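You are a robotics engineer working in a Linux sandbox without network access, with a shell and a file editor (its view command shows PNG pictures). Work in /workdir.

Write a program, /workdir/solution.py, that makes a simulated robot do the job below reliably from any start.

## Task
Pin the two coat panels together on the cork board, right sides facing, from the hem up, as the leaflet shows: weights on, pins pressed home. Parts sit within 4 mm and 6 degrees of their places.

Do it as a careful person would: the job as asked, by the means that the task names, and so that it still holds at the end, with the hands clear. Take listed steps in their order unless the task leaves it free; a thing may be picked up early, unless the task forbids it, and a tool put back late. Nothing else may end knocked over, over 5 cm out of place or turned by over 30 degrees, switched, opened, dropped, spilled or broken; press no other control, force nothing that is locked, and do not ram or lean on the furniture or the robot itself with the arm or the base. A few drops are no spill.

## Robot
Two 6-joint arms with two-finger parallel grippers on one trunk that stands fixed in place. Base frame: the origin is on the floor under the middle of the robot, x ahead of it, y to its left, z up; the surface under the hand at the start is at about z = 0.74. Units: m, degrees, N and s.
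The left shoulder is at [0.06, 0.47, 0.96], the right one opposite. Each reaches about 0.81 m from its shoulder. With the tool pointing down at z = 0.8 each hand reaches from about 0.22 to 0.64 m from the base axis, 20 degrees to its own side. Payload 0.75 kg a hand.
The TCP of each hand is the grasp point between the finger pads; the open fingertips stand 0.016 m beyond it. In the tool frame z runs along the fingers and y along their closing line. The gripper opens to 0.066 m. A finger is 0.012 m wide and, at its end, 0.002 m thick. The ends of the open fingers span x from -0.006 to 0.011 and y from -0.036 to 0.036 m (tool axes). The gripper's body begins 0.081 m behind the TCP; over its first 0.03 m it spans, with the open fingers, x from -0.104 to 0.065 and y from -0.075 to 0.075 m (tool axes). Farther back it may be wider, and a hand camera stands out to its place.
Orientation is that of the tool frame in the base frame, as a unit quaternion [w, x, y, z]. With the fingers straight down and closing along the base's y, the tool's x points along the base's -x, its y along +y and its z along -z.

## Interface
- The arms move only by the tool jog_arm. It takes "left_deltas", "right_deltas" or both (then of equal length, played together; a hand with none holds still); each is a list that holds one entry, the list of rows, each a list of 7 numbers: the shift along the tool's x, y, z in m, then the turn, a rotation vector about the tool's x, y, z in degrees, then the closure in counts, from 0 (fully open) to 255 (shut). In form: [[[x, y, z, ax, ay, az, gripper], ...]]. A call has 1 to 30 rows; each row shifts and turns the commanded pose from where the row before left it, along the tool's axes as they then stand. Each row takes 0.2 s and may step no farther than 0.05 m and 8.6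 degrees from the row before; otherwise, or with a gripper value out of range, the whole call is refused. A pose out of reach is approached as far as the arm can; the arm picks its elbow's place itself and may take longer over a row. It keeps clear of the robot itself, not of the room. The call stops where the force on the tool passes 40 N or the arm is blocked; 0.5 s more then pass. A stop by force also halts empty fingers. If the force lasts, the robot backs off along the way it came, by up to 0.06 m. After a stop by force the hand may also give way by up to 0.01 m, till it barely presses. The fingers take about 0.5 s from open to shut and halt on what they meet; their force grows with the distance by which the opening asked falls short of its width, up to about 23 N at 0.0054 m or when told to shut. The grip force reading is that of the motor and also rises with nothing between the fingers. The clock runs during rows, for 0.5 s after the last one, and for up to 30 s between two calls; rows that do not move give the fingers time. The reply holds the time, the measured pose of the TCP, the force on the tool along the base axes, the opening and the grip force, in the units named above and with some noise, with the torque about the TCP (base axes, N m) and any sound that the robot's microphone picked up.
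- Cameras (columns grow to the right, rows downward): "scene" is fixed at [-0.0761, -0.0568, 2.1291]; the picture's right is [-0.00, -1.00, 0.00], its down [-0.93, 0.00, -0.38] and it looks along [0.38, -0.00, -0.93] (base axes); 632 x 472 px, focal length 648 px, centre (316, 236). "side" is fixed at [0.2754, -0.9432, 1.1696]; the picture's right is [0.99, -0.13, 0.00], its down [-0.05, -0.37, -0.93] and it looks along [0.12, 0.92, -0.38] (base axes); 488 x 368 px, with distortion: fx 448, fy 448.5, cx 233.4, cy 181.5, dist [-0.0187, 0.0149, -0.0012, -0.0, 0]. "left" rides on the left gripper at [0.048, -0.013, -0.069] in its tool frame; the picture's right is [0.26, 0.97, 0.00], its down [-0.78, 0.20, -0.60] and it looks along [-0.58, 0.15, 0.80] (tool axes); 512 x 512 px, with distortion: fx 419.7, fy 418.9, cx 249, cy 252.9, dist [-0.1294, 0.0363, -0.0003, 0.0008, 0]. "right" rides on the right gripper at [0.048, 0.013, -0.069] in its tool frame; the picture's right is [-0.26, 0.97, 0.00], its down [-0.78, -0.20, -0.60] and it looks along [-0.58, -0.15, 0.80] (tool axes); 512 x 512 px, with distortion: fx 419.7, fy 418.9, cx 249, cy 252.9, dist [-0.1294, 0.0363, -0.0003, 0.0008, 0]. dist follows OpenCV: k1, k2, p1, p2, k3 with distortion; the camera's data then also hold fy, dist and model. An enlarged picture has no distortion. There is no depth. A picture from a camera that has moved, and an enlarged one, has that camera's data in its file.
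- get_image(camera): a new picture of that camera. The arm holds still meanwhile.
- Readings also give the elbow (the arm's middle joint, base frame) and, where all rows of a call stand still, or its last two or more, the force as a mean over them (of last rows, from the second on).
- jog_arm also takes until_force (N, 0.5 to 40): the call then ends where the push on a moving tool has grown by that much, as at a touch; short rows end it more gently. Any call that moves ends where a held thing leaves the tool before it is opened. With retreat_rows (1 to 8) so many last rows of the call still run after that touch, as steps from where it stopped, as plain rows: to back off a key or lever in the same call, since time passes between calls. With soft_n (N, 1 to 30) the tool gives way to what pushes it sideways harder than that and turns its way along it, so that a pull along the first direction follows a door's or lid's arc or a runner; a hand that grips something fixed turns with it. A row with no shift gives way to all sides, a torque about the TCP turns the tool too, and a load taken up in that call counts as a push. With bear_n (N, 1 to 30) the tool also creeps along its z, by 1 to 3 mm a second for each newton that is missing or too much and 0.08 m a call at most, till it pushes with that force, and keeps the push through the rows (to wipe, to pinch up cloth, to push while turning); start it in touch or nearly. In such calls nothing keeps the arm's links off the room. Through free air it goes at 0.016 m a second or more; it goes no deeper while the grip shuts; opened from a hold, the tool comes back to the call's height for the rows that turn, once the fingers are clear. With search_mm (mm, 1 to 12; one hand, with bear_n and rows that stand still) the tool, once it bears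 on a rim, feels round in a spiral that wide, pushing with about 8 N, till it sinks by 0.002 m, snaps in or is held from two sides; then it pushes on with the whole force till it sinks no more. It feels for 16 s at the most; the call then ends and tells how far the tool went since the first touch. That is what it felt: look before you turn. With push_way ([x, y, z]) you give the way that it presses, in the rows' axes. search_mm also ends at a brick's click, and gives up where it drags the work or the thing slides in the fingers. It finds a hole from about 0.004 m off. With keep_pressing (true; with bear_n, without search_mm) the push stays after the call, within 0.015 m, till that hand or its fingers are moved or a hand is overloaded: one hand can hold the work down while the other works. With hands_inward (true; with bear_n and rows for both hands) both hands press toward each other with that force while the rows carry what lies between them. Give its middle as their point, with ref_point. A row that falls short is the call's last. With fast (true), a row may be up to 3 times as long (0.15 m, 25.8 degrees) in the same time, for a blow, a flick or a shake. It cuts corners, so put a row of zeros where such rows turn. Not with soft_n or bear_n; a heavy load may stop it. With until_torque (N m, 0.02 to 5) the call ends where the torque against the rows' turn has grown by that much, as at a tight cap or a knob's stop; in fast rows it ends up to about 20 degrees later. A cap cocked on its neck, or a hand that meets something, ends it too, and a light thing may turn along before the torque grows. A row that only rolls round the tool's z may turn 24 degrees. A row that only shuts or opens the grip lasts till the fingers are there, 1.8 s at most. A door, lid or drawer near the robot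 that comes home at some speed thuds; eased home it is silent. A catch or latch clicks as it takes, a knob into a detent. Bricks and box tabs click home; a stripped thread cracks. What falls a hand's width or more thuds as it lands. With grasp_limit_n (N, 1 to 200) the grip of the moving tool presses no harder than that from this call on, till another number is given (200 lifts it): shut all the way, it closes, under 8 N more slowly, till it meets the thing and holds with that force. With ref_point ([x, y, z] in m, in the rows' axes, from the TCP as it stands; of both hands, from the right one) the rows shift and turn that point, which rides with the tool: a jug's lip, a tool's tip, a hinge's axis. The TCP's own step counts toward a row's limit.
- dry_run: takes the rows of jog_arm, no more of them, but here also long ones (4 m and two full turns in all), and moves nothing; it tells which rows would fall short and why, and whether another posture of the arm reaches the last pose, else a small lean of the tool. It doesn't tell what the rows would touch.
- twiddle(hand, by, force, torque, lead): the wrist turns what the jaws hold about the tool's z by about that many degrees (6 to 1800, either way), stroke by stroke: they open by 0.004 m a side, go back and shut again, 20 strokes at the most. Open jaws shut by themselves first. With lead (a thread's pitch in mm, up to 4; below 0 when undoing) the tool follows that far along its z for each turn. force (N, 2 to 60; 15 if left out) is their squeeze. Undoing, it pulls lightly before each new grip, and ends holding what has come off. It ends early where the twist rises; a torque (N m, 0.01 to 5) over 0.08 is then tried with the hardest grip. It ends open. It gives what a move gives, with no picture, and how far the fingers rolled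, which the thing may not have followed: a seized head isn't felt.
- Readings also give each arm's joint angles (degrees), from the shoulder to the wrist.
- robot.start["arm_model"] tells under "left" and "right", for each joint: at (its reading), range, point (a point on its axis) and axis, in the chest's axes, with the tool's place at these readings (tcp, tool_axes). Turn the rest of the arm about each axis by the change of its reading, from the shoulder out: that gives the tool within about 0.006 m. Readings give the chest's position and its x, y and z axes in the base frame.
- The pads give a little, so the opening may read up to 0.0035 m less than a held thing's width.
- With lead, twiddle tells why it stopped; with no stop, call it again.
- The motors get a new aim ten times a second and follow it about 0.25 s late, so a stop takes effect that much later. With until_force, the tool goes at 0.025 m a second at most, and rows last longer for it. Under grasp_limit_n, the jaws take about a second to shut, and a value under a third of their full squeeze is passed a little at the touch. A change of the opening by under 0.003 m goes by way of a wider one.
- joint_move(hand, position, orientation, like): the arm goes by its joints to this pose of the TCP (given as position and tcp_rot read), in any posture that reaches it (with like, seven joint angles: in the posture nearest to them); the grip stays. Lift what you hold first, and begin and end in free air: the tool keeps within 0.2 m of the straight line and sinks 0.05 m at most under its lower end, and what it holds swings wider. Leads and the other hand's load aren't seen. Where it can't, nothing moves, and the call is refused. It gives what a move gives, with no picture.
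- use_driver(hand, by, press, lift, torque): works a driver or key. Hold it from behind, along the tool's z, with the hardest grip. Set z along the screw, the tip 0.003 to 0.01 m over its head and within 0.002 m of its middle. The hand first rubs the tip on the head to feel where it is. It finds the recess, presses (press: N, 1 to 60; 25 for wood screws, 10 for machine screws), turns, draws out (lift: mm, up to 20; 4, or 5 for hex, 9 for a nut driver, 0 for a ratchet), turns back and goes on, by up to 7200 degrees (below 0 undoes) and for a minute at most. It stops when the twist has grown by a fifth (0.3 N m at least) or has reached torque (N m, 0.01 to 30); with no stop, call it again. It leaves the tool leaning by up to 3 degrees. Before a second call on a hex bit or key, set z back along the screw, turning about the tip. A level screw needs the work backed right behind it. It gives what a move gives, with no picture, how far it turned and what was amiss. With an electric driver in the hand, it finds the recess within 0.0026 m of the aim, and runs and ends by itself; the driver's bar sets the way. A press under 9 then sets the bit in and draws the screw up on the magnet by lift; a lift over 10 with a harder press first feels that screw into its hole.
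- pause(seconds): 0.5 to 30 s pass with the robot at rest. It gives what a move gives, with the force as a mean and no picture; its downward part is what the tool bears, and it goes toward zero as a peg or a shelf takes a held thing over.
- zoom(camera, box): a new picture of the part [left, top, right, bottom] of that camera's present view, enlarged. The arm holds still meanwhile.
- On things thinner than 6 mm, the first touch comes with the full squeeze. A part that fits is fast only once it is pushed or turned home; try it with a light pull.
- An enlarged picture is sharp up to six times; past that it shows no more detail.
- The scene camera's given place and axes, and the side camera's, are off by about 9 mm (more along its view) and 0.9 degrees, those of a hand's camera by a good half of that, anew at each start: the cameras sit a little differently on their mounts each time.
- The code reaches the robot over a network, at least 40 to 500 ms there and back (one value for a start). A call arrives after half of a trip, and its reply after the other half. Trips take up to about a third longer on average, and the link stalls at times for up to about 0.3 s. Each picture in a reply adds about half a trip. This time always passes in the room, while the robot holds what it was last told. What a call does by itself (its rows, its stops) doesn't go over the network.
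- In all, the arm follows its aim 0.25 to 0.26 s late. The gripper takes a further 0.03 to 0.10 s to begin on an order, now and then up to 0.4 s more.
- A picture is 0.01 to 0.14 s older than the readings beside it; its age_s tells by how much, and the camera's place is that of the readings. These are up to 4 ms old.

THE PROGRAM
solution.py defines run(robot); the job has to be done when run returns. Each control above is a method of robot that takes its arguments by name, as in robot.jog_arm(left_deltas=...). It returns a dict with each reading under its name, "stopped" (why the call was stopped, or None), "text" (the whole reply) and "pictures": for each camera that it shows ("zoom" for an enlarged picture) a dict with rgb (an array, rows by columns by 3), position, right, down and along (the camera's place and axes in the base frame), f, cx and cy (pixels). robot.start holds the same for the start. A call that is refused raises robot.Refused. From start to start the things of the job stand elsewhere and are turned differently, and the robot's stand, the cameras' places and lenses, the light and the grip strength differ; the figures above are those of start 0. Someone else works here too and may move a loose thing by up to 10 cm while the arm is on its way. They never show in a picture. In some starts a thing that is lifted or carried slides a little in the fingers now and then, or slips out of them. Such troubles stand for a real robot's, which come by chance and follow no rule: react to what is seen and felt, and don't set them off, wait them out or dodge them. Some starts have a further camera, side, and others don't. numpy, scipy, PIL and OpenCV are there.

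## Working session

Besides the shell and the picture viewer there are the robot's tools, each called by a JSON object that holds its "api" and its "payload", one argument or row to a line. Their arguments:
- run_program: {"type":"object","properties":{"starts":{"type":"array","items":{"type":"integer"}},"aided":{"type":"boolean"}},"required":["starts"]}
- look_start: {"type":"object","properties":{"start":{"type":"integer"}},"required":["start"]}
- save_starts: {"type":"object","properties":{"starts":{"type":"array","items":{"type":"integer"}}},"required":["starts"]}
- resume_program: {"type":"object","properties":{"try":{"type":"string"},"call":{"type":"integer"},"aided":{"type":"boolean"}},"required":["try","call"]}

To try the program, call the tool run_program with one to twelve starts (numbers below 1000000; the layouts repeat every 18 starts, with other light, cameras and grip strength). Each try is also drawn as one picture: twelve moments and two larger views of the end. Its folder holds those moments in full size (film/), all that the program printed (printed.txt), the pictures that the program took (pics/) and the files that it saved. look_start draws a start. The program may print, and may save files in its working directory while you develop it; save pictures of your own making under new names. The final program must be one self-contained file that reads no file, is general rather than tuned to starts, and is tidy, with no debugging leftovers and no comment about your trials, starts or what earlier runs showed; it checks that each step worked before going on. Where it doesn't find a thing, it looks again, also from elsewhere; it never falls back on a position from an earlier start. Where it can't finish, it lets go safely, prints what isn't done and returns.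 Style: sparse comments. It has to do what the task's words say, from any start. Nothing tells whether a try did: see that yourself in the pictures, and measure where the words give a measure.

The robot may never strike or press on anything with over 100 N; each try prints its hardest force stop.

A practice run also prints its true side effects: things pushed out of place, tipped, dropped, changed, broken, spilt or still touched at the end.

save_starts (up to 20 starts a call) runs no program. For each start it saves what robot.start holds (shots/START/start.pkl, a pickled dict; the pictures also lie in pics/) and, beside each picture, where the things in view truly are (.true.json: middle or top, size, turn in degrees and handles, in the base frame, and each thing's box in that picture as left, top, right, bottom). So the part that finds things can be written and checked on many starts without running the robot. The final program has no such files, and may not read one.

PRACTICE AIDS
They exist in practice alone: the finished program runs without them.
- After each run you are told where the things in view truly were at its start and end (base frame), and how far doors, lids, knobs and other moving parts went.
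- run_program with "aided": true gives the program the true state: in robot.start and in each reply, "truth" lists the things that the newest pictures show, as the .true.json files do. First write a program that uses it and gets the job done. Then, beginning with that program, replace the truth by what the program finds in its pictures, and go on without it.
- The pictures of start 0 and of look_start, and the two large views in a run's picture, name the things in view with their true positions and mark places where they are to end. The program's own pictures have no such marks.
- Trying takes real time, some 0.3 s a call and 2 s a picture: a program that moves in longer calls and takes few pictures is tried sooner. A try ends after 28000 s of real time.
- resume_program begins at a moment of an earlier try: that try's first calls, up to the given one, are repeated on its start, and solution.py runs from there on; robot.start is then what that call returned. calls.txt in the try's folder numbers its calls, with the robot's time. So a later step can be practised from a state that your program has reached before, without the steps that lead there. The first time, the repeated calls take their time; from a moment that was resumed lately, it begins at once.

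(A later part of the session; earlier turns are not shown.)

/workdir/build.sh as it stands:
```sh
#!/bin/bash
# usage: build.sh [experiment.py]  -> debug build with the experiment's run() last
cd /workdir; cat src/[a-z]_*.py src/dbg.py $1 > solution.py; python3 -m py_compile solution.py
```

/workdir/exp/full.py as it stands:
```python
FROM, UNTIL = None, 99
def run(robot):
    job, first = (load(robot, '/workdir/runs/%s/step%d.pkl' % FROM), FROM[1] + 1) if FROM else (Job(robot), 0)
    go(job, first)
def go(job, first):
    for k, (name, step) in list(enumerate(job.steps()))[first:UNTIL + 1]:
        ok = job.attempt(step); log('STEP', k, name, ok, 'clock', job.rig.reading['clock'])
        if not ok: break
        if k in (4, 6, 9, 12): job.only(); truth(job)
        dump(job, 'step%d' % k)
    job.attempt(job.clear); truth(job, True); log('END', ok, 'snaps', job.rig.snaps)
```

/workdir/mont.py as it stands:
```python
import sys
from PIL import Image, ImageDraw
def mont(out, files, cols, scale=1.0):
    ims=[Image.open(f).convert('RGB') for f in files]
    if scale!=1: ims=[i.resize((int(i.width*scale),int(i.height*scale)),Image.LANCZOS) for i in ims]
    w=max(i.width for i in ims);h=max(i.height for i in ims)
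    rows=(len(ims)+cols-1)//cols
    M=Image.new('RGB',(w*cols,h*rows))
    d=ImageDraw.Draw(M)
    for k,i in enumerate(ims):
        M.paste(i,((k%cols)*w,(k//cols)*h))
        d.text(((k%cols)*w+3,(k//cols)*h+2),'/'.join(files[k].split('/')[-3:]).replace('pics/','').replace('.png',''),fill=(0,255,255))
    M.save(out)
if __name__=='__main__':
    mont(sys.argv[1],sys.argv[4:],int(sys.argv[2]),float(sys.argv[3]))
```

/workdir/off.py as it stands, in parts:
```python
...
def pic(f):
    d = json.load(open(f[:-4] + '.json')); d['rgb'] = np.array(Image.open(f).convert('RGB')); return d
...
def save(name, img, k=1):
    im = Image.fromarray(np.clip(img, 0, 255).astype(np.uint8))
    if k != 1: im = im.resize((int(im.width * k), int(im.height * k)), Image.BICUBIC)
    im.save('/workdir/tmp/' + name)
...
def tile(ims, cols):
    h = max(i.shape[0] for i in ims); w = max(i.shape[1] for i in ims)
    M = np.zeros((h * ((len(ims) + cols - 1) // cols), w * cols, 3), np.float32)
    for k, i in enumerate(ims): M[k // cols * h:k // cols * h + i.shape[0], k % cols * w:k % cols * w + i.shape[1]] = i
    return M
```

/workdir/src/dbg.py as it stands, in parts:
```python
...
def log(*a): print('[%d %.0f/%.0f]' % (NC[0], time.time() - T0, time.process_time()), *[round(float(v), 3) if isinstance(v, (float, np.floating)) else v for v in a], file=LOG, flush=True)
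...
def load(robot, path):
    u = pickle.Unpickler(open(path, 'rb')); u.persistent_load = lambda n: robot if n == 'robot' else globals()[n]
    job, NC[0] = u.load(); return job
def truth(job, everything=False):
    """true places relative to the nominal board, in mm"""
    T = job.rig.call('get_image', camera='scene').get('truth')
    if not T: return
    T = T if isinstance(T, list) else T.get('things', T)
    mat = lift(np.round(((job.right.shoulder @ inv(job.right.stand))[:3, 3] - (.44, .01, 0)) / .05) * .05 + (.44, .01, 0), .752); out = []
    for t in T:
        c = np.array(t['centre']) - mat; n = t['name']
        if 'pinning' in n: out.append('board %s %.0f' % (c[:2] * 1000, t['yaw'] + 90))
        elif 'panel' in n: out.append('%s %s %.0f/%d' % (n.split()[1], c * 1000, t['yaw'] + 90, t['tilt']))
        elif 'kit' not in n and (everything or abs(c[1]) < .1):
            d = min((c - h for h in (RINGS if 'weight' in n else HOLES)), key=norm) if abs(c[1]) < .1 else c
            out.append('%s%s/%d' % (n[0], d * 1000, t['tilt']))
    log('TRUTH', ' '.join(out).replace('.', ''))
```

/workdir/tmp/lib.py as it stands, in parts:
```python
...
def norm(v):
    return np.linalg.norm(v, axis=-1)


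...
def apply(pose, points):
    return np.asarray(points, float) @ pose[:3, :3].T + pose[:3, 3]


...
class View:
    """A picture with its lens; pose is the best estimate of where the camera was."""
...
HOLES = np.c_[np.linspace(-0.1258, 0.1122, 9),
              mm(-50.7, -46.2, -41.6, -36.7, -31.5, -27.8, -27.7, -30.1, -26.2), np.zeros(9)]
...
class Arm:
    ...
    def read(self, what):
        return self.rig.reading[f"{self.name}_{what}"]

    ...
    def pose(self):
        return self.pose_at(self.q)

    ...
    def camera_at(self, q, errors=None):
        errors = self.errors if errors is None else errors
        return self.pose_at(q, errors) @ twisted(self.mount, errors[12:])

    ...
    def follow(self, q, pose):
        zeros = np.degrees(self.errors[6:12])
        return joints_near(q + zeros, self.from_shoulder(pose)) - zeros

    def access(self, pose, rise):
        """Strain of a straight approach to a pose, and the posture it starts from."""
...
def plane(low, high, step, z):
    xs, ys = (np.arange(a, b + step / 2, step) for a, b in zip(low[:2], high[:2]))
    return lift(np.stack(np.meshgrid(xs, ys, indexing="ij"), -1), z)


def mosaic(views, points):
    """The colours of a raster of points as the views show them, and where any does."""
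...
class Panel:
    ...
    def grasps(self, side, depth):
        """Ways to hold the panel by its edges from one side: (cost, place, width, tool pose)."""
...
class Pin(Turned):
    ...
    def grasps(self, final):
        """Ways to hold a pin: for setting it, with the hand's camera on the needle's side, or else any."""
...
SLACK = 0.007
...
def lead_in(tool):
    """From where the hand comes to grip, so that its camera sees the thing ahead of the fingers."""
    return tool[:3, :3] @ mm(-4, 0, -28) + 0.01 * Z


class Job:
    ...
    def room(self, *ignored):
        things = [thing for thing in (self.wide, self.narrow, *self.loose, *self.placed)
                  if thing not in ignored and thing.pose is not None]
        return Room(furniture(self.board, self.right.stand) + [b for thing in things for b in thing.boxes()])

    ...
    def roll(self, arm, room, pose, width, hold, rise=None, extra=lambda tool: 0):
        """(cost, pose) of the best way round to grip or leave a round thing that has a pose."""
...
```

```bash
cd /workdir && ./build.sh exp/full.py && cat > S <<'E'
#!/bin/bash
# S runprefix : short summary of each try
for d in /workdir/runs/$1*; do echo "== $(basename $d)"; grep -A12 Traceback $d/printed.txt | tail -6
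grep -E "${2:-FAILURE|STOPPED|END}" $d/log.txt | tr -s ' ' | sed -E 's/\[ /[/g; s/ \]/]/g' | cut -c1-170
grep STEP $d/log.txt | sed -E 's/^\[([0-9]+) ([0-9]+)\/[0-9]+\] STEP ([0-9]+).*/\3:\1@\2/' | xargs
grep TRUTH $d/log.txt | tail -1 | tr -s ' ' | sed -E 's/\[ /[/g; s/ \]/]/g'; done
E
chmod +x S; sed -i "s/' '.join(out).replace('.', '')/' '.join(out)/; s/% (n\[0\], d \* 1000, t/% (n[0], (d * 1000).round().astype(int), t/; s/(n.split()\[1\], c \* 1000,/(n.split()[1], (c * 1000).round().astype(int),/" src/dbg.py; ./build.sh exp/full.py
```

```text
(no output)
```

{"api": "run_program", "payload": {
  "starts": [1,3,10,15],
  "aided": true
}}

```text
start 1: the program crashed; ended at 295 s after 146 calls; force stops 0; side effects: none; picture: runs/030_start1/film.png
truly, at the start (base frame, m): trial side panel middle [0.543, 0.276, 0.764], turned -90.0 degrees; trial front panel middle [0.543, -0.129, 0.764], turned 90.0 degrees; brass cloth weight middle [0.504, 0.384, 0.765], turned 87.0 degrees; brass cloth weight middle [0.642, 0.473, 0.765], turned -106.0 degrees; push pin middle [0.407, -0.273, 0.768], turned 72.0 degrees; push pin middle [0.464, -0.363, 0.754], turned -92.0 degrees; push pin middle [0.48, -0.253, 0.768], turned -90.0 degrees; push pin middle [0.478, -0.334, 0.754], turned -19.0 degrees; push pin middle [0.53, -0.253, 0.768], turned -90.0 degrees; push pin middle [0.574, -0.368, 0.754], turned 61.0 degrees; push pin middle [0.576, -0.282, 0.769], turned 73.0 degrees; push pin middle [0.655, -0.368, 0.754], turned 104.0 degrees; push pin middle [0.667, -0.263, 0.754], turned -91.0 degrees; pinning board middle [0.54, 0.06, 0.761], turned -90.0 degrees; seam kit board middle [0.54, 0.06, 0.752], turned -90.0 degrees
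truly, at the end (base frame, m): trial side panel middle [0.544, 0.061, 0.766], turned -90.0 degrees; trial front panel middle [0.544, 0.032, 0.768], turned -90.0 degrees; brass cloth weight middle [0.425, 0.412, 0.765], turned 91.0 degrees; brass cloth weight middle [0.642, 0.473, 0.765], turned -106.0 degrees; push pin middle [0.39, -0.273, 0.755], turned 90.0 degrees; push pin middle [0.464, -0.363, 0.754], turned -92.0 degrees; push pin middle [0.48, -0.253, 0.768], turned -90.0 degrees; push pin middle [0.478, -0.334, 0.754], turned -19.0 degrees; push pin middle [0.53, -0.253, 0.768], turned -90.0 degrees; push pin middle [0.574, -0.368, 0.754], turned 61.0 degrees; push pin middle [0.576, -0.283, 0.768], turned 73.0 degrees; push pin middle [0.655, -0.368, 0.754], turned 104.0 degrees; push pin middle [0.667, -0.264, 0.754], turned -91.0 degrees; pinning board middle [0.54, 0.06, 0.761], turned -90.0 degrees; seam kit board middle [0.54, 0.06, 0.752], turned -90.0 degrees; red top middle [0.876, 0.568, 0.772], its own corners (two of the hem, then the upper outer ends) [[0.881, 0.489, 0.741], [0.872, 0.561, 0.741], [0.974, 0.617, 0.741], [0.799, 0.513, 0.741]], the middle of its top edge [0.898, 0.652, 0.745], 21% lying open
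Setback: the brass weight is not where it was.
Traceback (most recent call last):
  File "solution.py", line 1981, in attempt
    step()
    ~~~~^^
  File "solution.py", line 1815, in set_weight
    arm, weight, hold = self.fetch(Weight("brass"), seat)
                        ~~~~~~~~~~^^^^^^^^^^^^^^^^^^^^^^^
  File "solution.py", line 1811, in fetch
    return arm, thing, self.take(arm, thing, width, hold)
                       ~~~~~~~~~^^^^^^^^^^^^^^^^^^^^^^^^^
  File "solution.py", line 1720, in take
    self.inspect(arm, thing)
    ~~~~~~~~~~~~^^^^^^^^^^^^
  File "solution.py", line 1694, in inspect
    raise Failure(f"the {thing.name} is not where it was")
<run_path>.Failure: the brass weight is not where it was

During handling of the above exception, another exception occurred:

Traceback (most recent call last):
  File "solution.py", line 2068, in run
    go(job, first)
    ~~^^^^^^^^^^^^
  File "solution.py", line 2071, in go
    ok = job.attempt(step); log('STEP', k, name, ok, 'clock', job.rig.reading['clock'])
  File "solution.py", line 1985, in attempt
    log('FAILURE', failure); truth(self, True)  # DBG
                             ~~~~~^^^^^^^^^^^^
  File "solution.py", line 2063, in truth
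    out.append('%s%s/%d' % (n[0], (d * 1000).round().astype(int), t['tilt']))
                                                                  ~^^^^^^^^
KeyError: 'tilt'

start 3: the program ran to its end; ended at 967 s after 454 calls; force stops 0; side effects: none; picture: runs/030_start3/film.png
truly, at the start (base frame, m): trial side panel middle [0.543, 0.226, 0.764], turned -90.0 degrees; trial front panel middle [0.543, -0.179, 0.764], turned 90.0 degrees; brass cloth weight middle [0.495, 0.41, 0.765], turned -112.0 degrees; brass cloth weight middle [0.568, 0.44, 0.765], turned 150.0 degrees; push pin middle [0.459, -0.273, 0.754], turned -109.0 degrees; push pin middle [0.455, -0.348, 0.768], turned -90.0 degrees; push pin middle [0.505, -0.252, 0.754], turned -113.0 degrees; push pin middle [0.526, -0.361, 0.768], turned -107.0 degrees; push pin middle [0.555, -0.266, 0.754], turned -137.0 degrees; push pin middle [0.555, -0.348, 0.768], turned -90.0 degrees; push pin middle [0.58, -0.303, 0.768], turned -90.0 degrees; push pin middle [0.678, -0.4, 0.754], turned -138.0 degrees; push pin middle [0.598, -0.248, 0.754], turned 92.0 degrees; seam kit board middle [0.54, 0.01, 0.752], turned -90.0 degrees; pinning board middle [0.54, 0.01, 0.761], turned -90.0 degrees
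truly, at the end (base frame, m): trial side panel middle [0.542, 0.01, 0.766], turned -90.0 degrees; trial front panel middle [0.543, -0.021, 0.768], turned -90.0 degrees; brass cloth weight middle [0.486, 0.023, 0.783], turned -151.0 degrees; brass cloth weight middle [0.424, 0.032, 0.783], turned 104.0 degrees; push pin middle [0.459, -0.273, 0.754], turned -109.0 degrees; push pin middle [0.455, -0.348, 0.768], turned -90.0 degrees; push pin middle [0.505, -0.252, 0.754], turned -113.0 degrees; push pin middle [0.526, -0.363, 0.768], turned -107.0 degrees; push pin middle [0.428, -0.027, 0.775], turned 134.0 degrees; push pin middle [0.555, -0.348, 0.768], turned -90.0 degrees; push pin middle [0.58, -0.303, 0.768], turned -90.0 degrees; push pin middle [0.678, -0.4, 0.754], turned -138.0 degrees; push pin middle [0.598, -0.248, 0.754], turned 92.0 degrees
Setback: the red pin does not stand in its hole.
Setback: the red pin slipped.
Setback: there is no way to get hold of a red pin.
Setback: there is no way to get hold of a red pin.
Setback: there is no way to get hold of a red pin.
Setback: there is no way to get hold of a red pin.

start 10: the program ran to its end; ended at 1276 s after 668 calls; force stops 0; side effects: none; picture: runs/030_start10/film.png
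truly, at the start (base frame, m): trial side panel middle [0.493, 0.176, 0.764], turned -90.0 degrees; trial front panel middle [0.493, -0.229, 0.764], turned 90.0 degrees; brass cloth weight middle [0.451, 0.377, 0.765], turned 78.0 degrees; brass cloth weight middle [0.575, 0.283, 0.765], turned -176.0 degrees; push pin middle [0.373, -0.312, 0.754], turned -102.0 degrees; push pin middle [0.316, -0.383, 0.754], turned -131.0 degrees; push pin middle [0.434, -0.332, 0.763], turned 180.0 degrees; push pin middle [0.405, -0.472, 0.754], turned 60.0 degrees; push pin middle [0.48, -0.353, 0.768], turned -90.0 degrees; push pin middle [0.492, -0.495, 0.754], turned -1.0 degrees; push pin middle [0.53, -0.353, 0.768], turned -90.0 degrees; push pin middle [0.521, -0.471, 0.755], turned -69.0 degrees; push pin middle [0.602, -0.324, 0.754], turned -108.0 degrees; pinning board middle [0.49, -0.04, 0.761], turned -90.0 degrees; seam kit board middle [0.49, -0.04, 0.752], turned -90.0 degrees
truly, at the end (base frame, m): trial side panel middle [0.483, -0.043, 0.766], turned -91.0 degrees; trial front panel middle [0.483, -0.073, 0.768], turned -91.0 degrees; brass cloth weight middle [0.429, -0.028, 0.783], turned 34.0 degrees; brass cloth weight middle [0.366, -0.018, 0.783], turned 154.0 degrees; push pin middle [0.354, -0.329, 0.755], turned 79.0 degrees; push pin middle [0.442, -0.082, 0.772], turned 0.0 degrees; push pin middle [0.419, -0.334, 0.757], turned 179.0 degrees; push pin middle [0.383, -0.09, 0.773], turned 138.0 degrees; push pin middle [0.353, -0.094, 0.773], turned -63.0 degrees; push pin middle [0.492, -0.495, 0.754], turned -1.0 degrees; push pin middle [0.502, -0.074, 0.772], turned 47.0 degrees; push pin middle [0.503, -0.475, 0.755], turned -70.0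 degrees; push pin middle [0.472, -0.077, 0.772], turned -17.0 degrees
Setback: there is no way to watch the pin.
Setback: the right hand missed the red pin.
Setback: the right hand missed the red pin.
Setback: the red pin does not stand in its hole.
Setback: the white pin slipped.
Setback: the narrow panel is not in sight.
Setback: the narrow panel is not in sight.
Setback: the narrow panel is not in sight.
Setback: the narrow panel is not in sight.
Setback: the narrow panel is not in sight.
Setback: the narrow panel is not in sight.

start 15: the program ran to its end; ended at 933 s after 488 calls; force stops 0; side effects: none; picture: runs/030_start15/film.png
truly, at the start (base frame, m): trial side panel middle [0.443, 0.126, 0.764], turned -90.0 degrees; trial front panel middle [0.443, -0.279, 0.764], turned 90.0 degrees; brass cloth weight middle [0.358, 0.28, 0.765], turned 141.0 degrees; brass cloth weight middle [0.54, 0.251, 0.765], turned 17.0 degrees; push pin middle [0.316, -0.347, 0.755], turned 59.0 degrees; push pin middle [0.355, -0.448, 0.768], turned -90.0 degrees; push pin middle [0.38, -0.403, 0.768], turned -90.0 degrees; push pin middle [0.422, -0.479, 0.755], turned 92.0 degrees; push pin middle [0.415, -0.355, 0.755], turned -40.0 degrees; push pin middle [0.455, -0.448, 0.768], turned -90.0 degrees; push pin middle [0.573, -0.405, 0.755], turned 66.0 degrees; push pin middle [0.565, -0.445, 0.755], turned -126.0 degrees; push pin middle [0.68, -0.36, 0.746], turned -1.0 degrees; pinning board middle [0.44, -0.09, 0.761], turned -90.0 degrees; seam kit board middle [0.44, -0.09, 0.752], turned -90.0 degrees
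truly, at the end (base frame, m): trial side panel middle [0.442, -0.095, 0.766], turned -90.0 degrees; trial front panel middle [0.442, -0.124, 0.768], turned -90.0 degrees; brass cloth weight middle [0.386, -0.08, 0.783], turned 111.0 degrees; brass cloth weight middle [0.324, -0.07, 0.783], turned -17.0 degrees; push pin middle [0.313, -0.147, 0.778], turned -55.0 degrees; push pin middle [0.355, -0.448, 0.768], turned -90.0 degrees; push pin middle [0.38, -0.403, 0.768], turned -90.0 degrees; push pin middle [0.422, -0.478, 0.755], turned 92.0 degrees; push pin middle [0.414, -0.355, 0.755], turned -40.0 degrees; push pin middle [0.455, -0.448, 0.768], turned -90.0 degrees; push pin middle [0.573, -0.404, 0.755], turned 66.0 degrees; push pin middle [0.566, -0.444, 0.755], turned -126.0 degrees; push pin middle [0.68, -0.36, 0.746], turned -1.0 degrees
Setback: the wide panel is not where it was.
Setback: the red pin does not stand in its hole.
Setback: there is no way to watch the pin.
Setback: there is no way to get hold of a red pin.
Setback: the red pin does not stand in its hole.
Setback: there is no way to watch the pin.
Setback: there is no way to watch the pin.
```

```bash
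cd /workdir && ./S 029
```

```text
== 029*
grep: /workdir/runs/029*/printed.txt: No such file or directory
grep: /workdir/runs/029*/log.txt: No such file or directory
grep: /workdir/runs/029*/log.txt: No such file or directory
grep: /workdir/runs/029*/log.txt: No such file or directory
```

```bash
cd /workdir && sed -i "s/        elif 'kit' not in n and/        elif 'tilt' in t and 'kit' not in n and/" src/dbg.py; ./S 030 END | grep -v "^ "; ./L "" 030_start3 | grep -v Setback | sed -n '/STEP 2 /,/FAILURE the red pin slipped/p' | grep -vE "REFUSED|glance| off |let go" | cut -c1-200
```

```text
== 030_start1
0:14@51 1:34@96 2:54@130 3:75@182 4:139@426
[140 426/47] TRUTH side [4 1 14] 0/0 front [4 -28 16] 0/0
== 030_start10
[657 2899/260] END False snaps 6
0:13@54 1:33@98 2:53@135 3:84@223 4:146@479 5:167@519 6:185@553 7:215@683 8:247@854 9:311@1104 10:341@1263 11:489@2298 12:574@2830 13:652@2895
[657 2899/260] TRUTH side [-7 -3 14] -1/0 front [-7 -33 16] -1/0 b[-9 -4 31]/0 b[-9 -3 31]/0 p[-136 -289 3]/90 p[-11 -5 20]/0 p[-71 -294 5]/90 p[-11 -4 21]/0 p[-11 -3 21]/0 p[2 -455 2]/180 p[-11 -6 20]/1 p[13 -435 3]/90 p[-11 -5 20]/0
== 030_start15
[484 1715/273] END False snaps 2
0:11@42 1:31@85 2:51@118 3:120@283 4:184@502 5:202@532 6:220@571 7:473@1667
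[484 1715/273] TRUTH side [2 -5 14] 0/0 front [2 -34 16] 0/0 b[-2 -6 31]/0 b[-1 -5 31]/0 p[-1 -6 26]/2 p[-85 -358 16]/0 p[-60 -313 16]/0 p[-18 -388 3]/90 p[-26 -265 3]/90 p[15 -358 16]/0 p[133 -314 3]/90 p[126 -354 3]/90 p[240 -270 -6]/90
== 030_start3
[449 1448/273] END False snaps 1
0:15@52 1:36@94 2:57@127 3:89@203 4:193@703 5:211@748 6:229@784 7:447@1445
[449 1448/273] TRUTH side [2 0 14] 0/0 front [3 -31 16] 0/0 b[-2 -3 31]/0 b[-1 -3 31]/0 p[-81 -283 2]/90 p[-85 -358 16]/0 p[-35 -262 2]/90 p[-14 -373 16]/0 p[-16 9 23]/90 p[15 -358 16]/0 p[40 -313 16]/0 p[138 -410 2]/90 p[58 -258 2]/90
57 STEP 2 calibrate the right arm True clock 110.2
57 carry left 0.059 [32.1 -8.6 12.] [0.8 130. -0.4]
80 wide panel 0.991 [0.1 16.1 0.] [0. 0. -0.1]
80 push left [-18.24 54.19 18.12] [-16.32 33. 18.12] 25.0
89 wide panel 0.816 [-0.3 -0.2 0.] [0. -0. 0.]
89 STEP 3 lay the wide panel True clock 171.6
89 turn right [3.5 -22.2 -8.3] [-0. -0. -175.1] [-70.6 -30.3 9.6] [-169. -9.8 -54.9] [-163.5 -13. 210.9] [-89.4 11.8 -11.8]
126 narrow panel 0.94 [2. 17.1 0.] [0. -0. -1.2]
126 push left [-12.8 18.58 21.22] [-16.83 -4.01 21.22] 40.0
136 narrow panel 0.746 [1.6 -0.3 0.] [0. -0. -0.2]
136 narrow panel 0.216 [2.6 -12.7 0.] [-180. -2.7 -0.]
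136 narrow panel 0.316 [1.3 -91.2 -18.] [-0. -0. -3.4]
136 push right [-2.66 -49.02 20.12] [-5.87 -43.64 20.12] 25.0
146 narrow panel 0.883 [2.8 3.4 0.] [0. 0. -0.3]
146 push left [0.82 4.84 21.22] [-2.31 -4.05 21.22] 40.0
156 narrow panel 0.769 [1.1 -0.4 0.] [0. -0. -0.1]
156 push right [-3.09 -49.18 20.12] [-6.24 -43.91 20.12] 25.0
165 narrow panel 0.871 [1.3 3.1 0.] [0. 0. 0.]
165 push left [5.23 4.62 21.22] [2.55 -3.58 21.22] 40.0
175 narrow panel 0.848 [1.4 -0.3 0.] [0. 0. -0.]
175 push right [-2.72 -49.18 20.12] [-5.91 -43.86 20.12] 25.0
183 narrow panel 0.771 [0.6 3.9 0.] [0. -0. 0.2]
183 push left [3.64 5.49 21.23] [2.48 -3.64 21.23] 40.0
193 narrow panel 0.92 [1.2 -0.3 0.] [0. 0. -0.]
193 STEP 4 lay the narrow panel True clock 387.9
194 TRUTH side [4 2 14] 0/0 front [4 -29 16] 0/0
194 fetch left brass weight 0.042 tilt 0.0 h -8.0
197 inspect brass weight [28.21 430.17 14.] now [0.02 0.14 -0.] 0.0
202 held [-0.3 -0.9 -0.4] [-0.2 0.7 0.] 0.031
205 held [0.1 0.1 0.1] [-0. -0.3 -0.] 0.031
211 inspect brass weight [-114.78 24.47 32.01] now [0.71 0.32 -0.01] 0.0
211 WEIGHT [0.71 0.32 -0.01] 0.0
211 STEP 5 set weight 1 True clock 421.5
211 fetch left brass weight 0.215 tilt 20.0 h -7.759
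214 inspect brass weight [-44.94 400.11 14.] now [0.25 0.09 0.] 0.0
220 held [0.2 -0.3 0.1] [0.2 0. -0.] 0.031
223 held [0.1 0.3 0.2] [-0.1 0.5 -0.] 0.031
229 inspect brass weight [-51.77 15.51 32.01] now [0.26 0.44 -0.01] 0.0
229 WEIGHT [0.26 0.44 -0.01] 0.0
229 STEP 6 set weight 2 True clock 455.6
231 TRUTH side [4 2 14] 0/0 front [4 -29 16] 0/0 b[0 0 31]/0 b[1 -1 31]/0
233 narrow panel 0.908 [1.2 -0.2 0.] [0. 0. -0.]
233 fetch right red pin 0.361 tilt 54.0 h -0.562
236 inspect red pin [11.53 -271.9 5.5] now [0.23 -0.28 -0.] 0.948
242 held [-0.1 0.1 -0.4] [1.2 5.4 0.] 0.01
252 sight [-1. 0.5 -0.8] [-0.4 -5.7 -0.] point [1.38 0.77 6.46] axis [-4.22 -4.27]
253 poise [0.72 1.09 -0.47]
254 poise [2.09 -0.25 1.47]
255 poise [-0.92 0.63 -1.15]
256 poise [-0.97 -0.15 -0.73]
257 poise [0.96 -1.77 0.31]
258 poise [0.01 0.26 -0.65]
259 press 0.5 [-1.17 0.23 4.79] [-5.5, -5.5, 5.9]
262 press 7.0 [-1.1 0.03 -2.13] [-3.6, -2.4, 11.9]
267 PIN 1 [0. 0. 0.] [0. -0.]
267 FAILURE the red pin does not stand in its hole
268 TRUTH side [4 2 14] 0/0 front [4 -29 16] 0/0 b[0 0 31]/0 b[1 0 31]/0 p[-81 -283 2]/90 p[-85 -358 16]/0 p[-35 -262 2]/90 p[-14 -373 16]/0 p[0 -1 20]/0 p[15 -358 16]/0 p[40 -313 16]/0 p[138 -410 2]/
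283 wide panel 1.0 [0.5 2. 0.] [0. 0. 0.]
283 narrow panel 0.893 [1.2 -0.4 0.] [0. 0. -0.]
283 loose r[63 -257 6] r[-85 -281 6] r[-126 -51 29]^ w[135 -406 5] w[-40 -259 6] w[-15 -373 24]^ w[15 -358 24]^ w[40 -313 24]^ w[-85 -358 24]^
285 narrow panel 0.892 [1.2 -0.2 0.] [0. 0. -0.]
285 fetch right red pin 0.115 tilt 49.0 h -0.473
288 inspect red pin [-125.55 -51.19 28.99] now [-1.21 -1.42 0.01] 2.897
294 held [-0.9 0.1 -2.9] [-0.8 0.3 0.] 0.01
294 FAILURE the red pin slipped
```

```bash
cd /workdir && ./L "" 030_start10 | grep -v Setback | sed -n '/STEP 2 /,/FAILURE the narrow/p' | grep -vE "REFUSED|glance| off |let go|poise|press|brass|STEP|held" | cut -c1-130 | head -120; ./L "poise" 030_start10 | wc -l
```

```text
53 carry left 0.059 [32.1 -8.6 12.] [0.8 130. -0.4]
75 wide panel 0.993 [-0.2 32. 0.] [0. -0. -0.]
75 push left [-18.56 69.73 18.12] [-15.16 32.73 18.12] 25.0
84 wide panel 0.985 [-0.4 0.1 0.] [0. -0. 0.]
84 turn right [3.5 -22.2 -8.3] [-0. -0. -175.1] [-90.6 -32.4 9.6] [-169.1 -9.2 -55.] [-126.2 28.4 211.] [-89.4 11.8 -11.8]
121 narrow panel 0.916 [0.6 15.2 0.] [0. -0. 0.2]
121 push right [-0.82 19.53 20.12] [0.04 -0.95 20.12] 25.0
132 narrow panel 0.917 [1.4 -0.1 0.] [0. -0. -0.1]
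132 push right [157.55 -1.48 21.22] [151.4 1.58 21.22] 40.0
146 narrow panel 0.973 [-0.4 0.4 0.] [0. 0. -0.]
147 TRUTH side [3 0 14] 0/0 front [3 -28 16] 0/0
167 WEIGHT [-0.07 -0.95 -0.01] 0.0
185 WEIGHT [-0.19 -1.34 -0.01] 0.0
187 TRUTH side [3 0 14] 0/0 front [3 -28 16] 0/0 b[0 -2 31]/0 b[0 -1 31]/0
189 narrow panel 0.957 [-0.4 0.4 0.] [0. 0. -0.]
189 fetch right red pin 0.11 tilt 49.0 h -0.473
192 inspect red pin [-9.85 -312.25 24.] now [-0.09 0.22 0.] 1.424
205 sight [-0.4 -0.4 0.6] [1. -1.9 -0.] point [0.85 0.33 7.68] axis [-0.32 -2.12]
215 PIN 1 [0.02 0.17 -0.24] [-1.45 -0.74]
218 narrow panel 0.952 [-0.3 0.4 0.] [0. -0. -0.]
218 fetch right white pin 0.229 tilt 49.0 h -0.473
221 inspect white pin [-80.71 -434.28 5.5] now [-0.12 0.06 -0.] 0.228
236 sight [-0.7 -0.1 0.6] [0.8 -1.9 -0.] point [2.12 0.08 8.55] axis [-0.71 -2.28]
247 PIN 2 [0.41 -0.1 -1.02] [1.62 2.68]
250 narrow panel 0.944 [-0.3 -0.3 0.] [0. -0. 0.]
250 fetch right white pin 0.315 tilt 49.0 h -0.473
253 inspect white pin [39.84 -312.06 23.99] now [1.87 -0.12 0.04] 6.739
263 FAILURE there is no way to watch the pin
264 TRUTH side [3 0 14] 0/0 front [3 -28 16] 0/0 b[0 -2 31]/0 b[0 -1 31]/0 p[-117 -272 2]/90 p[-174 -343 2]/90 p[-56 -292 8]/90 p[
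283 wide panel 1.0 [0. 0.2 0.] [0. 0. -0.]
283 narrow panel 0.903 [-0.4 -0.4 0.] [-0. 0. 0.1]
283 loose r[-122 -270 6] r[107 -282 5] w[26 -433 6] w[1 -454 0]^ w[-170 -346 6] w[-57 -285 6] w[40 -312 24]^
285 narrow panel 0.949 [-0.3 -0.2 0.] [-0. 0. 0.]
285 fetch right white pin 0.321 tilt 49.0 h -0.473
288 inspect white pin [40.18 -311.6 24.] now [-0.09 -0.31 0.01] 2.727
302 sight [0.5 0.3 -1.7] [0.9 0.6 -0.] point [0.77 1.56 6.58] axis [0.99 -0.25]
311 PIN 3 [0.6 0.09 -1.34] [1.26 6.29]
313 TRUTH side [3 1 14] 0/0 front [3 -28 16] 0/0 b[0 -2 31]/0 b[0 -1 31]/0 p[0 0 21]/1 p[0 0 21]/0 p[0 0 20]/0
313 fetch right white pin 0.374 tilt 49.0 h -0.473
316 inspect white pin [-170.3 -345.9 5.5] now [0.15 -0.15 -0.] 0.558
330 sight [-0.6 0.2 0.9] [0.3 -2.9 0.] point [2.03 2.49 9.93] axis [-1.59 -3.03]
341 PIN 4 [0.51 -0.41 -0.61] [1.15 1.74]
341 fetch right red pin 1.224 tilt 49.0 h -0.473
346 inspect red pin [-121.67 -270.22 5.5] now [0.03 1.01 -0.] 0.721
350 FAILURE the right hand missed the red pin
351 TRUTH side [3 1 14] 0/0 front [3 -28 16] 0/0 b[0 -1 31]/0 b[0 -1 31]/0 p[-117 -272 3]/90 p[1 0 20]/0 p[-56 -292 7]/89 p[0 0 21
366 wide panel 1.0 [0. 0.2 0.] [0. 0. -0.]
366 narrow panel 0.847 [-0.4 -0.4 0.] [0. 0. 0.1]
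366 loose r[108 -282 6] r[-122 -271 6] w[26 -433 5] w[1 -454 0]^ w[-56 -286 6]
366 fetch right red pin 1.274 tilt 49.0 h -0.473
371 inspect red pin [-121.94 -270.72 5.5] now [0.15 1.18 -0.] 0.677
375 FAILURE the right hand missed the red pin
376 TRUTH side [3 1 14] 0/0 front [3 -28 16] 0/0 b[0 -1 31]/0 b[0 -1 31]/0 p[-120 -289 2]/90 p[1 0 20]/0 p[-56 -292 7]/90 p[0 0 21
392 wide panel 1.0 [0. 0.2 0.] [0. 0. -0.]
392 narrow panel 0.836 [-0.4 -0.3 0.] [0. 0. 0.1]
392 loose r[108 -282 6] r[-125 -287 5] w[26 -433 5] w[1 -454 0]^ w[-56 -286 6]
392 fetch right red pin 2.034 tilt 49.0 h 2.527
395 inspect red pin [107.57 -281.71 5.5] now [0.43 -0.3 -0.] 1.155
410 sight [0.7 0.4 0.5] [0.4 -4.5 0.] point [-1. 0.34 2.55] axis [-1.57 -3.76]
428 PIN 5 [1.55 -1.18 -7.23] [-0.66 1.43]
441 PIN 5 [0.61 0.75 6.78] [0.65 -1.55]
441 FAILURE the red pin does not stand in its hole
442 TRUTH side [5 3 14] 0/0 front [5 -26 16] 0/0 b[2 1 31]/0 b[2 1 31]/0 p[-120 -289 2]/90 p[1 0 20]/1 p[-56 -292 6]/90 p[0 0 21]/
454 wide panel 1.0 [1.2 2.4 0.] [0. 0. 0.3]
454 narrow panel 0.852 [1.2 1.8 0.] [0. 0. 0.3]
454 loose r[-3 -35 26] r[-125 -287 6] w[26 -433 6] w[1 -454 0]^ w[-56 -286 6]
454 fetch right red pin 0.722 tilt 49.0 h -0.473
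457 inspect red pin [-3.38 -35.47 25.5] now [-0.16 0.68 -0.] 1.054
471 sight [0.2 0.1 -0.1] [-0.1 -3.2 -0.] point [0.91 0.1 4.55] axis [-1.7 -2.45]
489 PIN 5 [0.65 -0.22 -0.88] [0.27 0.04]
492 narrow panel 0.796 [1.1 1.5 0.] [0. 0. 0.3]
492 push right [32.04 6.75 20.13] [30.22 -0.25 20.13] 25.0
502 narrow panel 0.801 [0.7 0.3 0.] [0. 0. -0.3]
502 fetch right white pin 0.419 tilt 49.0 h -0.473
505 inspect white pin [-56.09 -285.69 5.5] now [1.24 -1.97 -0.] 1.208
511 FAILURE the white pin slipped
512 TRUTH side [-5 -1 14] -1/0 front [-6 -31 16] -2/0 b[-8 -2 31]/0 b[-8 0 31]/0 p[-136 -290 3]/90 p[-10 -2 20]/1 p[-71 -294 6]/87
526 wide panel 0.775 [9.1 0.7 -0.] [-0. -0. 0.7]
526 narrow panel 0.815 [0.9 0.2 -0.] [-0. -0. -0.3]
526 loose r[-141 -288 6] r[-13 -40 46]^ w[8 -437 5] w[1 -454 0]^ w[-72 -288 6] w[-73 -48 45]^ w[-43 -44 46]^
526 fetch right white pin 0.55 tilt 49.0 h -0.473
529 inspect white pin [-73.04 -47.86 45.] now [-2.9 4.7 -15.99] 1.214
546 sight [0.2 -0.1 0.5] [-0.5 0.6 -0.] point [2.6 0.81 7.75] axis [-0.86 0.65]
562 sight [1.4 -0.2 -0.1] [0.2 -3.6 0.] point [-0.08 3.45 8.61] axis [0.29 -3.78]
574 PIN 6 [-1.47 0.17 -1.79] [-3.62 0.32]
576 TRUTH side [-7 -3 14] -1/0 front [-7 -33 16] -1/0 b[-9 -4 31]/0 b[-9 -3 31]/0 p[-11 -5 20]/0 p[-11 -4 21]/0 p[-11 -3 21]/0 p[-
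578 narrow panel 0.394 [5.7 -7.7 21.4] [-26.4 -3.6 -1.7]
578 narrow panel 0.423 [46.4 18.5 1.5] [0.2 6.1 168.9]
578 narrow panel 0.269 [28.1 -8.1 -0.] [180. 1.5 0.]
578 FAILURE the narrow panel is not in sight
45
```

```bash
cd /workdir && f() { sed -n "/^\[$1 /,/^\[$2 /p" runs/030_start10/log.txt | tr -s ' ' | sed -E 's/^\[([0-9]+) [0-9\/]+\]/\1/; s/\[ /[/g; s/ \]/]/g' | grep -v cheapest | cut -c1-140; echo; }; f 346 350; f 371 375; f 395 428; f 471 489; f 505 511; cd runs/030_start10; python3 ../../mont.py ../../tmp/m.png 4 0.6 k346_take.png k410_a.png k410_b.png k428_end.png k505_take.png k511_held.png k311_end.png k471_b.png
```

```text
346 inspect red pin [-121.67 -270.22 5.5] now [0.03 1.01 -0.] 0.721
346 shown red pin 0.737 0.968 96 [-121.6 -269.2 5.5] [63.6 -77.5 -77.5] [-0.98 0.2 0.]
347 r miss [7.8 9.2 9.6] 2.3 F [-1 -5 0] o 18.4
348 r miss [10.3 14.6 10.] 2.7 F [1 2 -2] o 18.4
349 r miss [8.8 11.6 8.] 1.9 F [2 1 -1] o 18.4
350 r miss [8.8 11.4 8.3] 2.1 F [0 0 -2] o 2.9

371 inspect red pin [-121.94 -270.72 5.5] now [0.15 1.18 -0.] 0.677
371 shown red pin 0.72 0.929 90 [-121.8 -269.5 5.5] [63.8 -77.2 -77.2] [-0.98 0.19 0.]
372 r miss [11.2 14.6 9.5] 2.7 F [2 2 -3] o 18.0
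373 r miss [7.8 10.2 7.7] 2.2 F [0 -2 -1] o 18.0
374 r miss [7.3 8.3 5.7] 1.7 F [0 -1 -1] o 18.0
375 r miss [6. 8.2 5.5] 1.5 F [0 -1 -3] o 3.2

395 inspect red pin [107.57 -281.71 5.5] now [0.43 -0.3 -0.] 1.155
395 shown red pin 0.777 1.0 128 [108. -282. 5.5] [60.1 -82. -82.] [-0.95 0.3 -0.]
396 r miss [-3.1 -2.8 -7.4] 0.8 F [2 1 -2] o 17.6
397 r miss [-0.5 -0.4 -0.1] 0.2 F [4 2 0] o 17.6
398 r miss [-1. -0.3 -0.3] 0.5 F [2 2 3] o 10.1
400 shown red pin 0.715 1.0 116 [100.6 -285.6 36.1] [-122.5 20.4 114.7] [-0.95 0.3 -0.07]
400 held [-0.2 -1.2 -0.2] [0.5 4.9 0.] 0.01
401 REFUSED joint_move it found no way there; nothing moved
410 hole 0.75 [-0.32 -0.09 -0.31]
410 hole 1.0 [0.41 -0.55 -0.5]
410 sight [0.7 0.4 0.5] [0.4 -4.5 0.] point [-1. 0.34 2.55] axis [-1.57 -3.76]
410 shown red pin 0.568 0.976 121 [-8. -32.4 41.5] [2.6 -3.4 59.6] [-0.03 -0.07 1.]
411 poise [0.05 -0.12 -2.66]
412 press 0.5 [0.27 0.82 9.41] [-4.3, -3.2, 6.8]
414 poise [-1.52 -2. -4.67]
415 poise [-1.69 0.44 -2.2]
416 poise [-1.57 -0.54 -2.81]
417 poise [0.05 -0.41 -0.78]
418 press 0.5 [0.23 -0.75 6.37] [-6.3, -4.6, 6.3]
419 press 3.0 [1.17 0.25 6.29] [-6.6, -7.1, 10.3]
420 press 5.0 [1.99 0.39 5.76] [-6.9, -6.4, 13.2]
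421 press 7.0 [1.14 -1.65 -1.36] [-2.6, -5.1, 7.7]
422 press 10.0 [-0.27 -3.42 -6.87] [-2.3, -3.8, 11.2]
423 press 14.0 [-0.39 -3.54 -7.28] [1.1, 0.3, 11.6]
428 PIN 5 [1.55 -1.18 -7.23] [-0.66 1.43]

471 hole 0.0 [-0.48 -0.48 -0.29]
471 hole 1.0 [0.33 -0.1 0.38]
471 sight [0.2 0.1 -0.1] [-0.1 -3.2 -0.] point [0.91 0.1 4.55] axis [-1.7 -2.45]
471 shown red pin 0.546 1.0 116 [-5.9 -32.1 43.5] [1.3 -2.8 59.3] [-0.03 -0.04 1.]
472 poise [1.2 0.14 1.09]
473 poise [1.31 -0.08 1.53]
474 poise [1.4 0.67 1.72]
475 poise [-0.84 -0.19 -0.63]
476 poise [0.45 0.93 1.81]
477 poise [-0.36 -0.88 -0.34]
478 poise [0.71 -1.06 -0.4]
479 poise [-1.47 1.07 -0.31]
480 poise [1.5 0.45 1.43]
481 poise [-0.48 0.33 -0.13]
482 press 0.5 [-0.91 -0.2 5.94] [-6.9, -6.4, 8.3]
483 press 3.0 [-0.34 0.22 1.89] [-6.0, -4.4, 7.9]
484 NOTE jog_arm ['heard: snap']
484 press 5.0 [-0.71 0.03 -0.84] [-3.8, -2.0, 8.6]
489 PIN 5 [0.65 -0.22 -0.88] [0.27 0.04]

505 inspect white pin [-56.09 -285.69 5.5] now [1.24 -1.97 -0.] 1.208
505 shown white pin 0.84 1.0 79 [-54.8 -287.7 5.5] [0.1 127.3 127.3] [0. 1. -0.]
506 r miss [-1.6 -2.4 -0.2] 0.5 F [-1 0 -1] o 18.0
507 r miss [-1.6 -2.3 -0.2] 0.7 F [-4 -2 1] o 17.6
508 r miss [-0.4 -1.3 -0.1] 0.3 F [1 0 0] o 18.0
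509 r miss [-1.2 -1.2 -0.] 0.4 F [0 1 0] o 9.7
511 shown white pin 0.082 0.902 115 [-71.6 -288.7 15.1] [-72.3 78.5 67.5] [0.01 0.99 -0.14]
```

View /workdir/tmp/m.png

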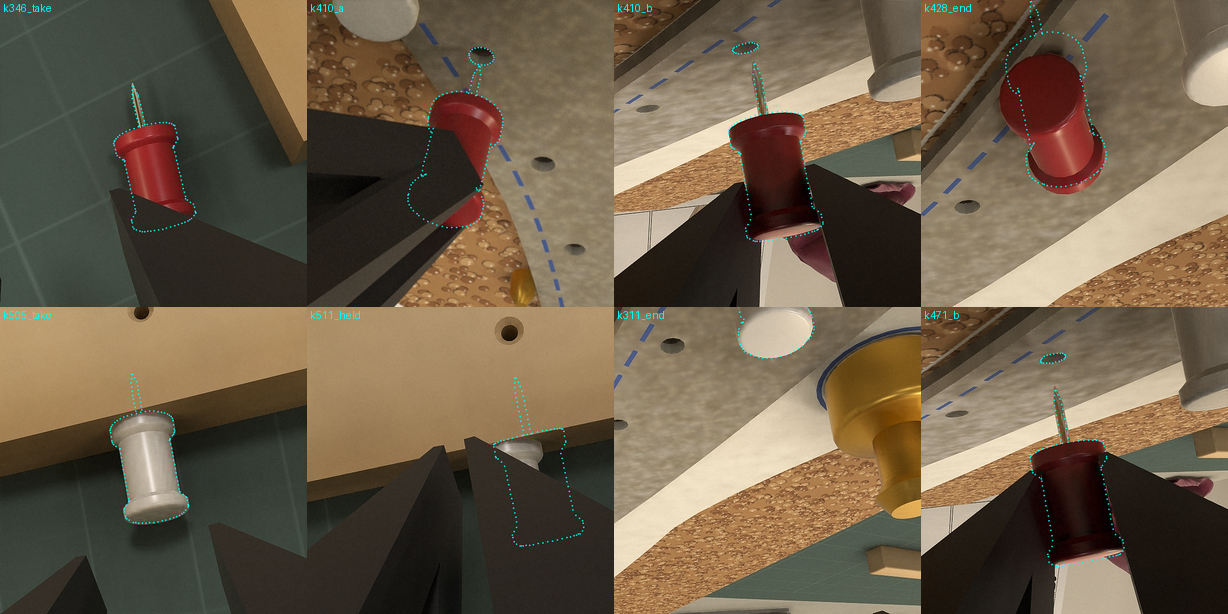

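```bash
cd /workdir && cat >> off.py <<'E'
def unpickle(path):
    u = pickle.Unpickler(open('/workdir/runs/' + path, 'rb')); u.persistent_load = lambda n: None if n == 'robot' else globals()[n]
    return u.load()[0]
E
cat > tmp/t9.py <<'E'
exec(open('/workdir/off.py').read())
job = unpickle('030_start10/step10.pkl'); arm = job.right
t = min(job.loose, key=lambda t: norm(t.pose[:2,3]-(-.122,-.27)))
c,w,h = list(t.grasps(True))[4]
c,p = job.roll(arm, job.room(t), t.pose, w+SLACK, h); q = arm.access(p@h, lead_in(p@h))[1]
print(c, q, arm.follow(q, p@h), np.degrees(arm.errors[6:12]), arm.learnt)
st = pickle.load(open('shots/10/start.pkl','rb')); print(st['arm_model']['right']['range'])
fs = [f for f in sorted(glob.glob('runs/030_start10/pics/*_right.png'))][1:6]
v = View(pic(fs[0])); v.pose = arm.camera_at(arm.fixes[0][0])
ims=[]
for k in (2,3,4,5):
    ims.append(mosaic([v], apply(job.board, plane(HOLES[k]-.008, HOLES[k]+.008, .00008, 0)))[0])
save('a.png', tile(ims,4))
E
python3 tmp/t9.py
```

```text
0.9595172284516782 [ 54.02  18.09 143.46  86.54 -36.87 150.53] [ 49.64  25.57 140.72  75.68 -36.32 158.74] [-0.74  0.29  0.21  1.39  0.37  1.1 ] [[-0.01 -0.18  0.08  0.08  0.02  0.18]
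 [ 0.08  0.09 -0.   -0.24  0.07  0.  ]]
[[-175.0, 175.0], [-104.0, 70.0], [0.0, 0.0], [2.0, 178.0], [-175.0, 175.0], [-105.0, 126.0], [-175.0, 175.0]]
```

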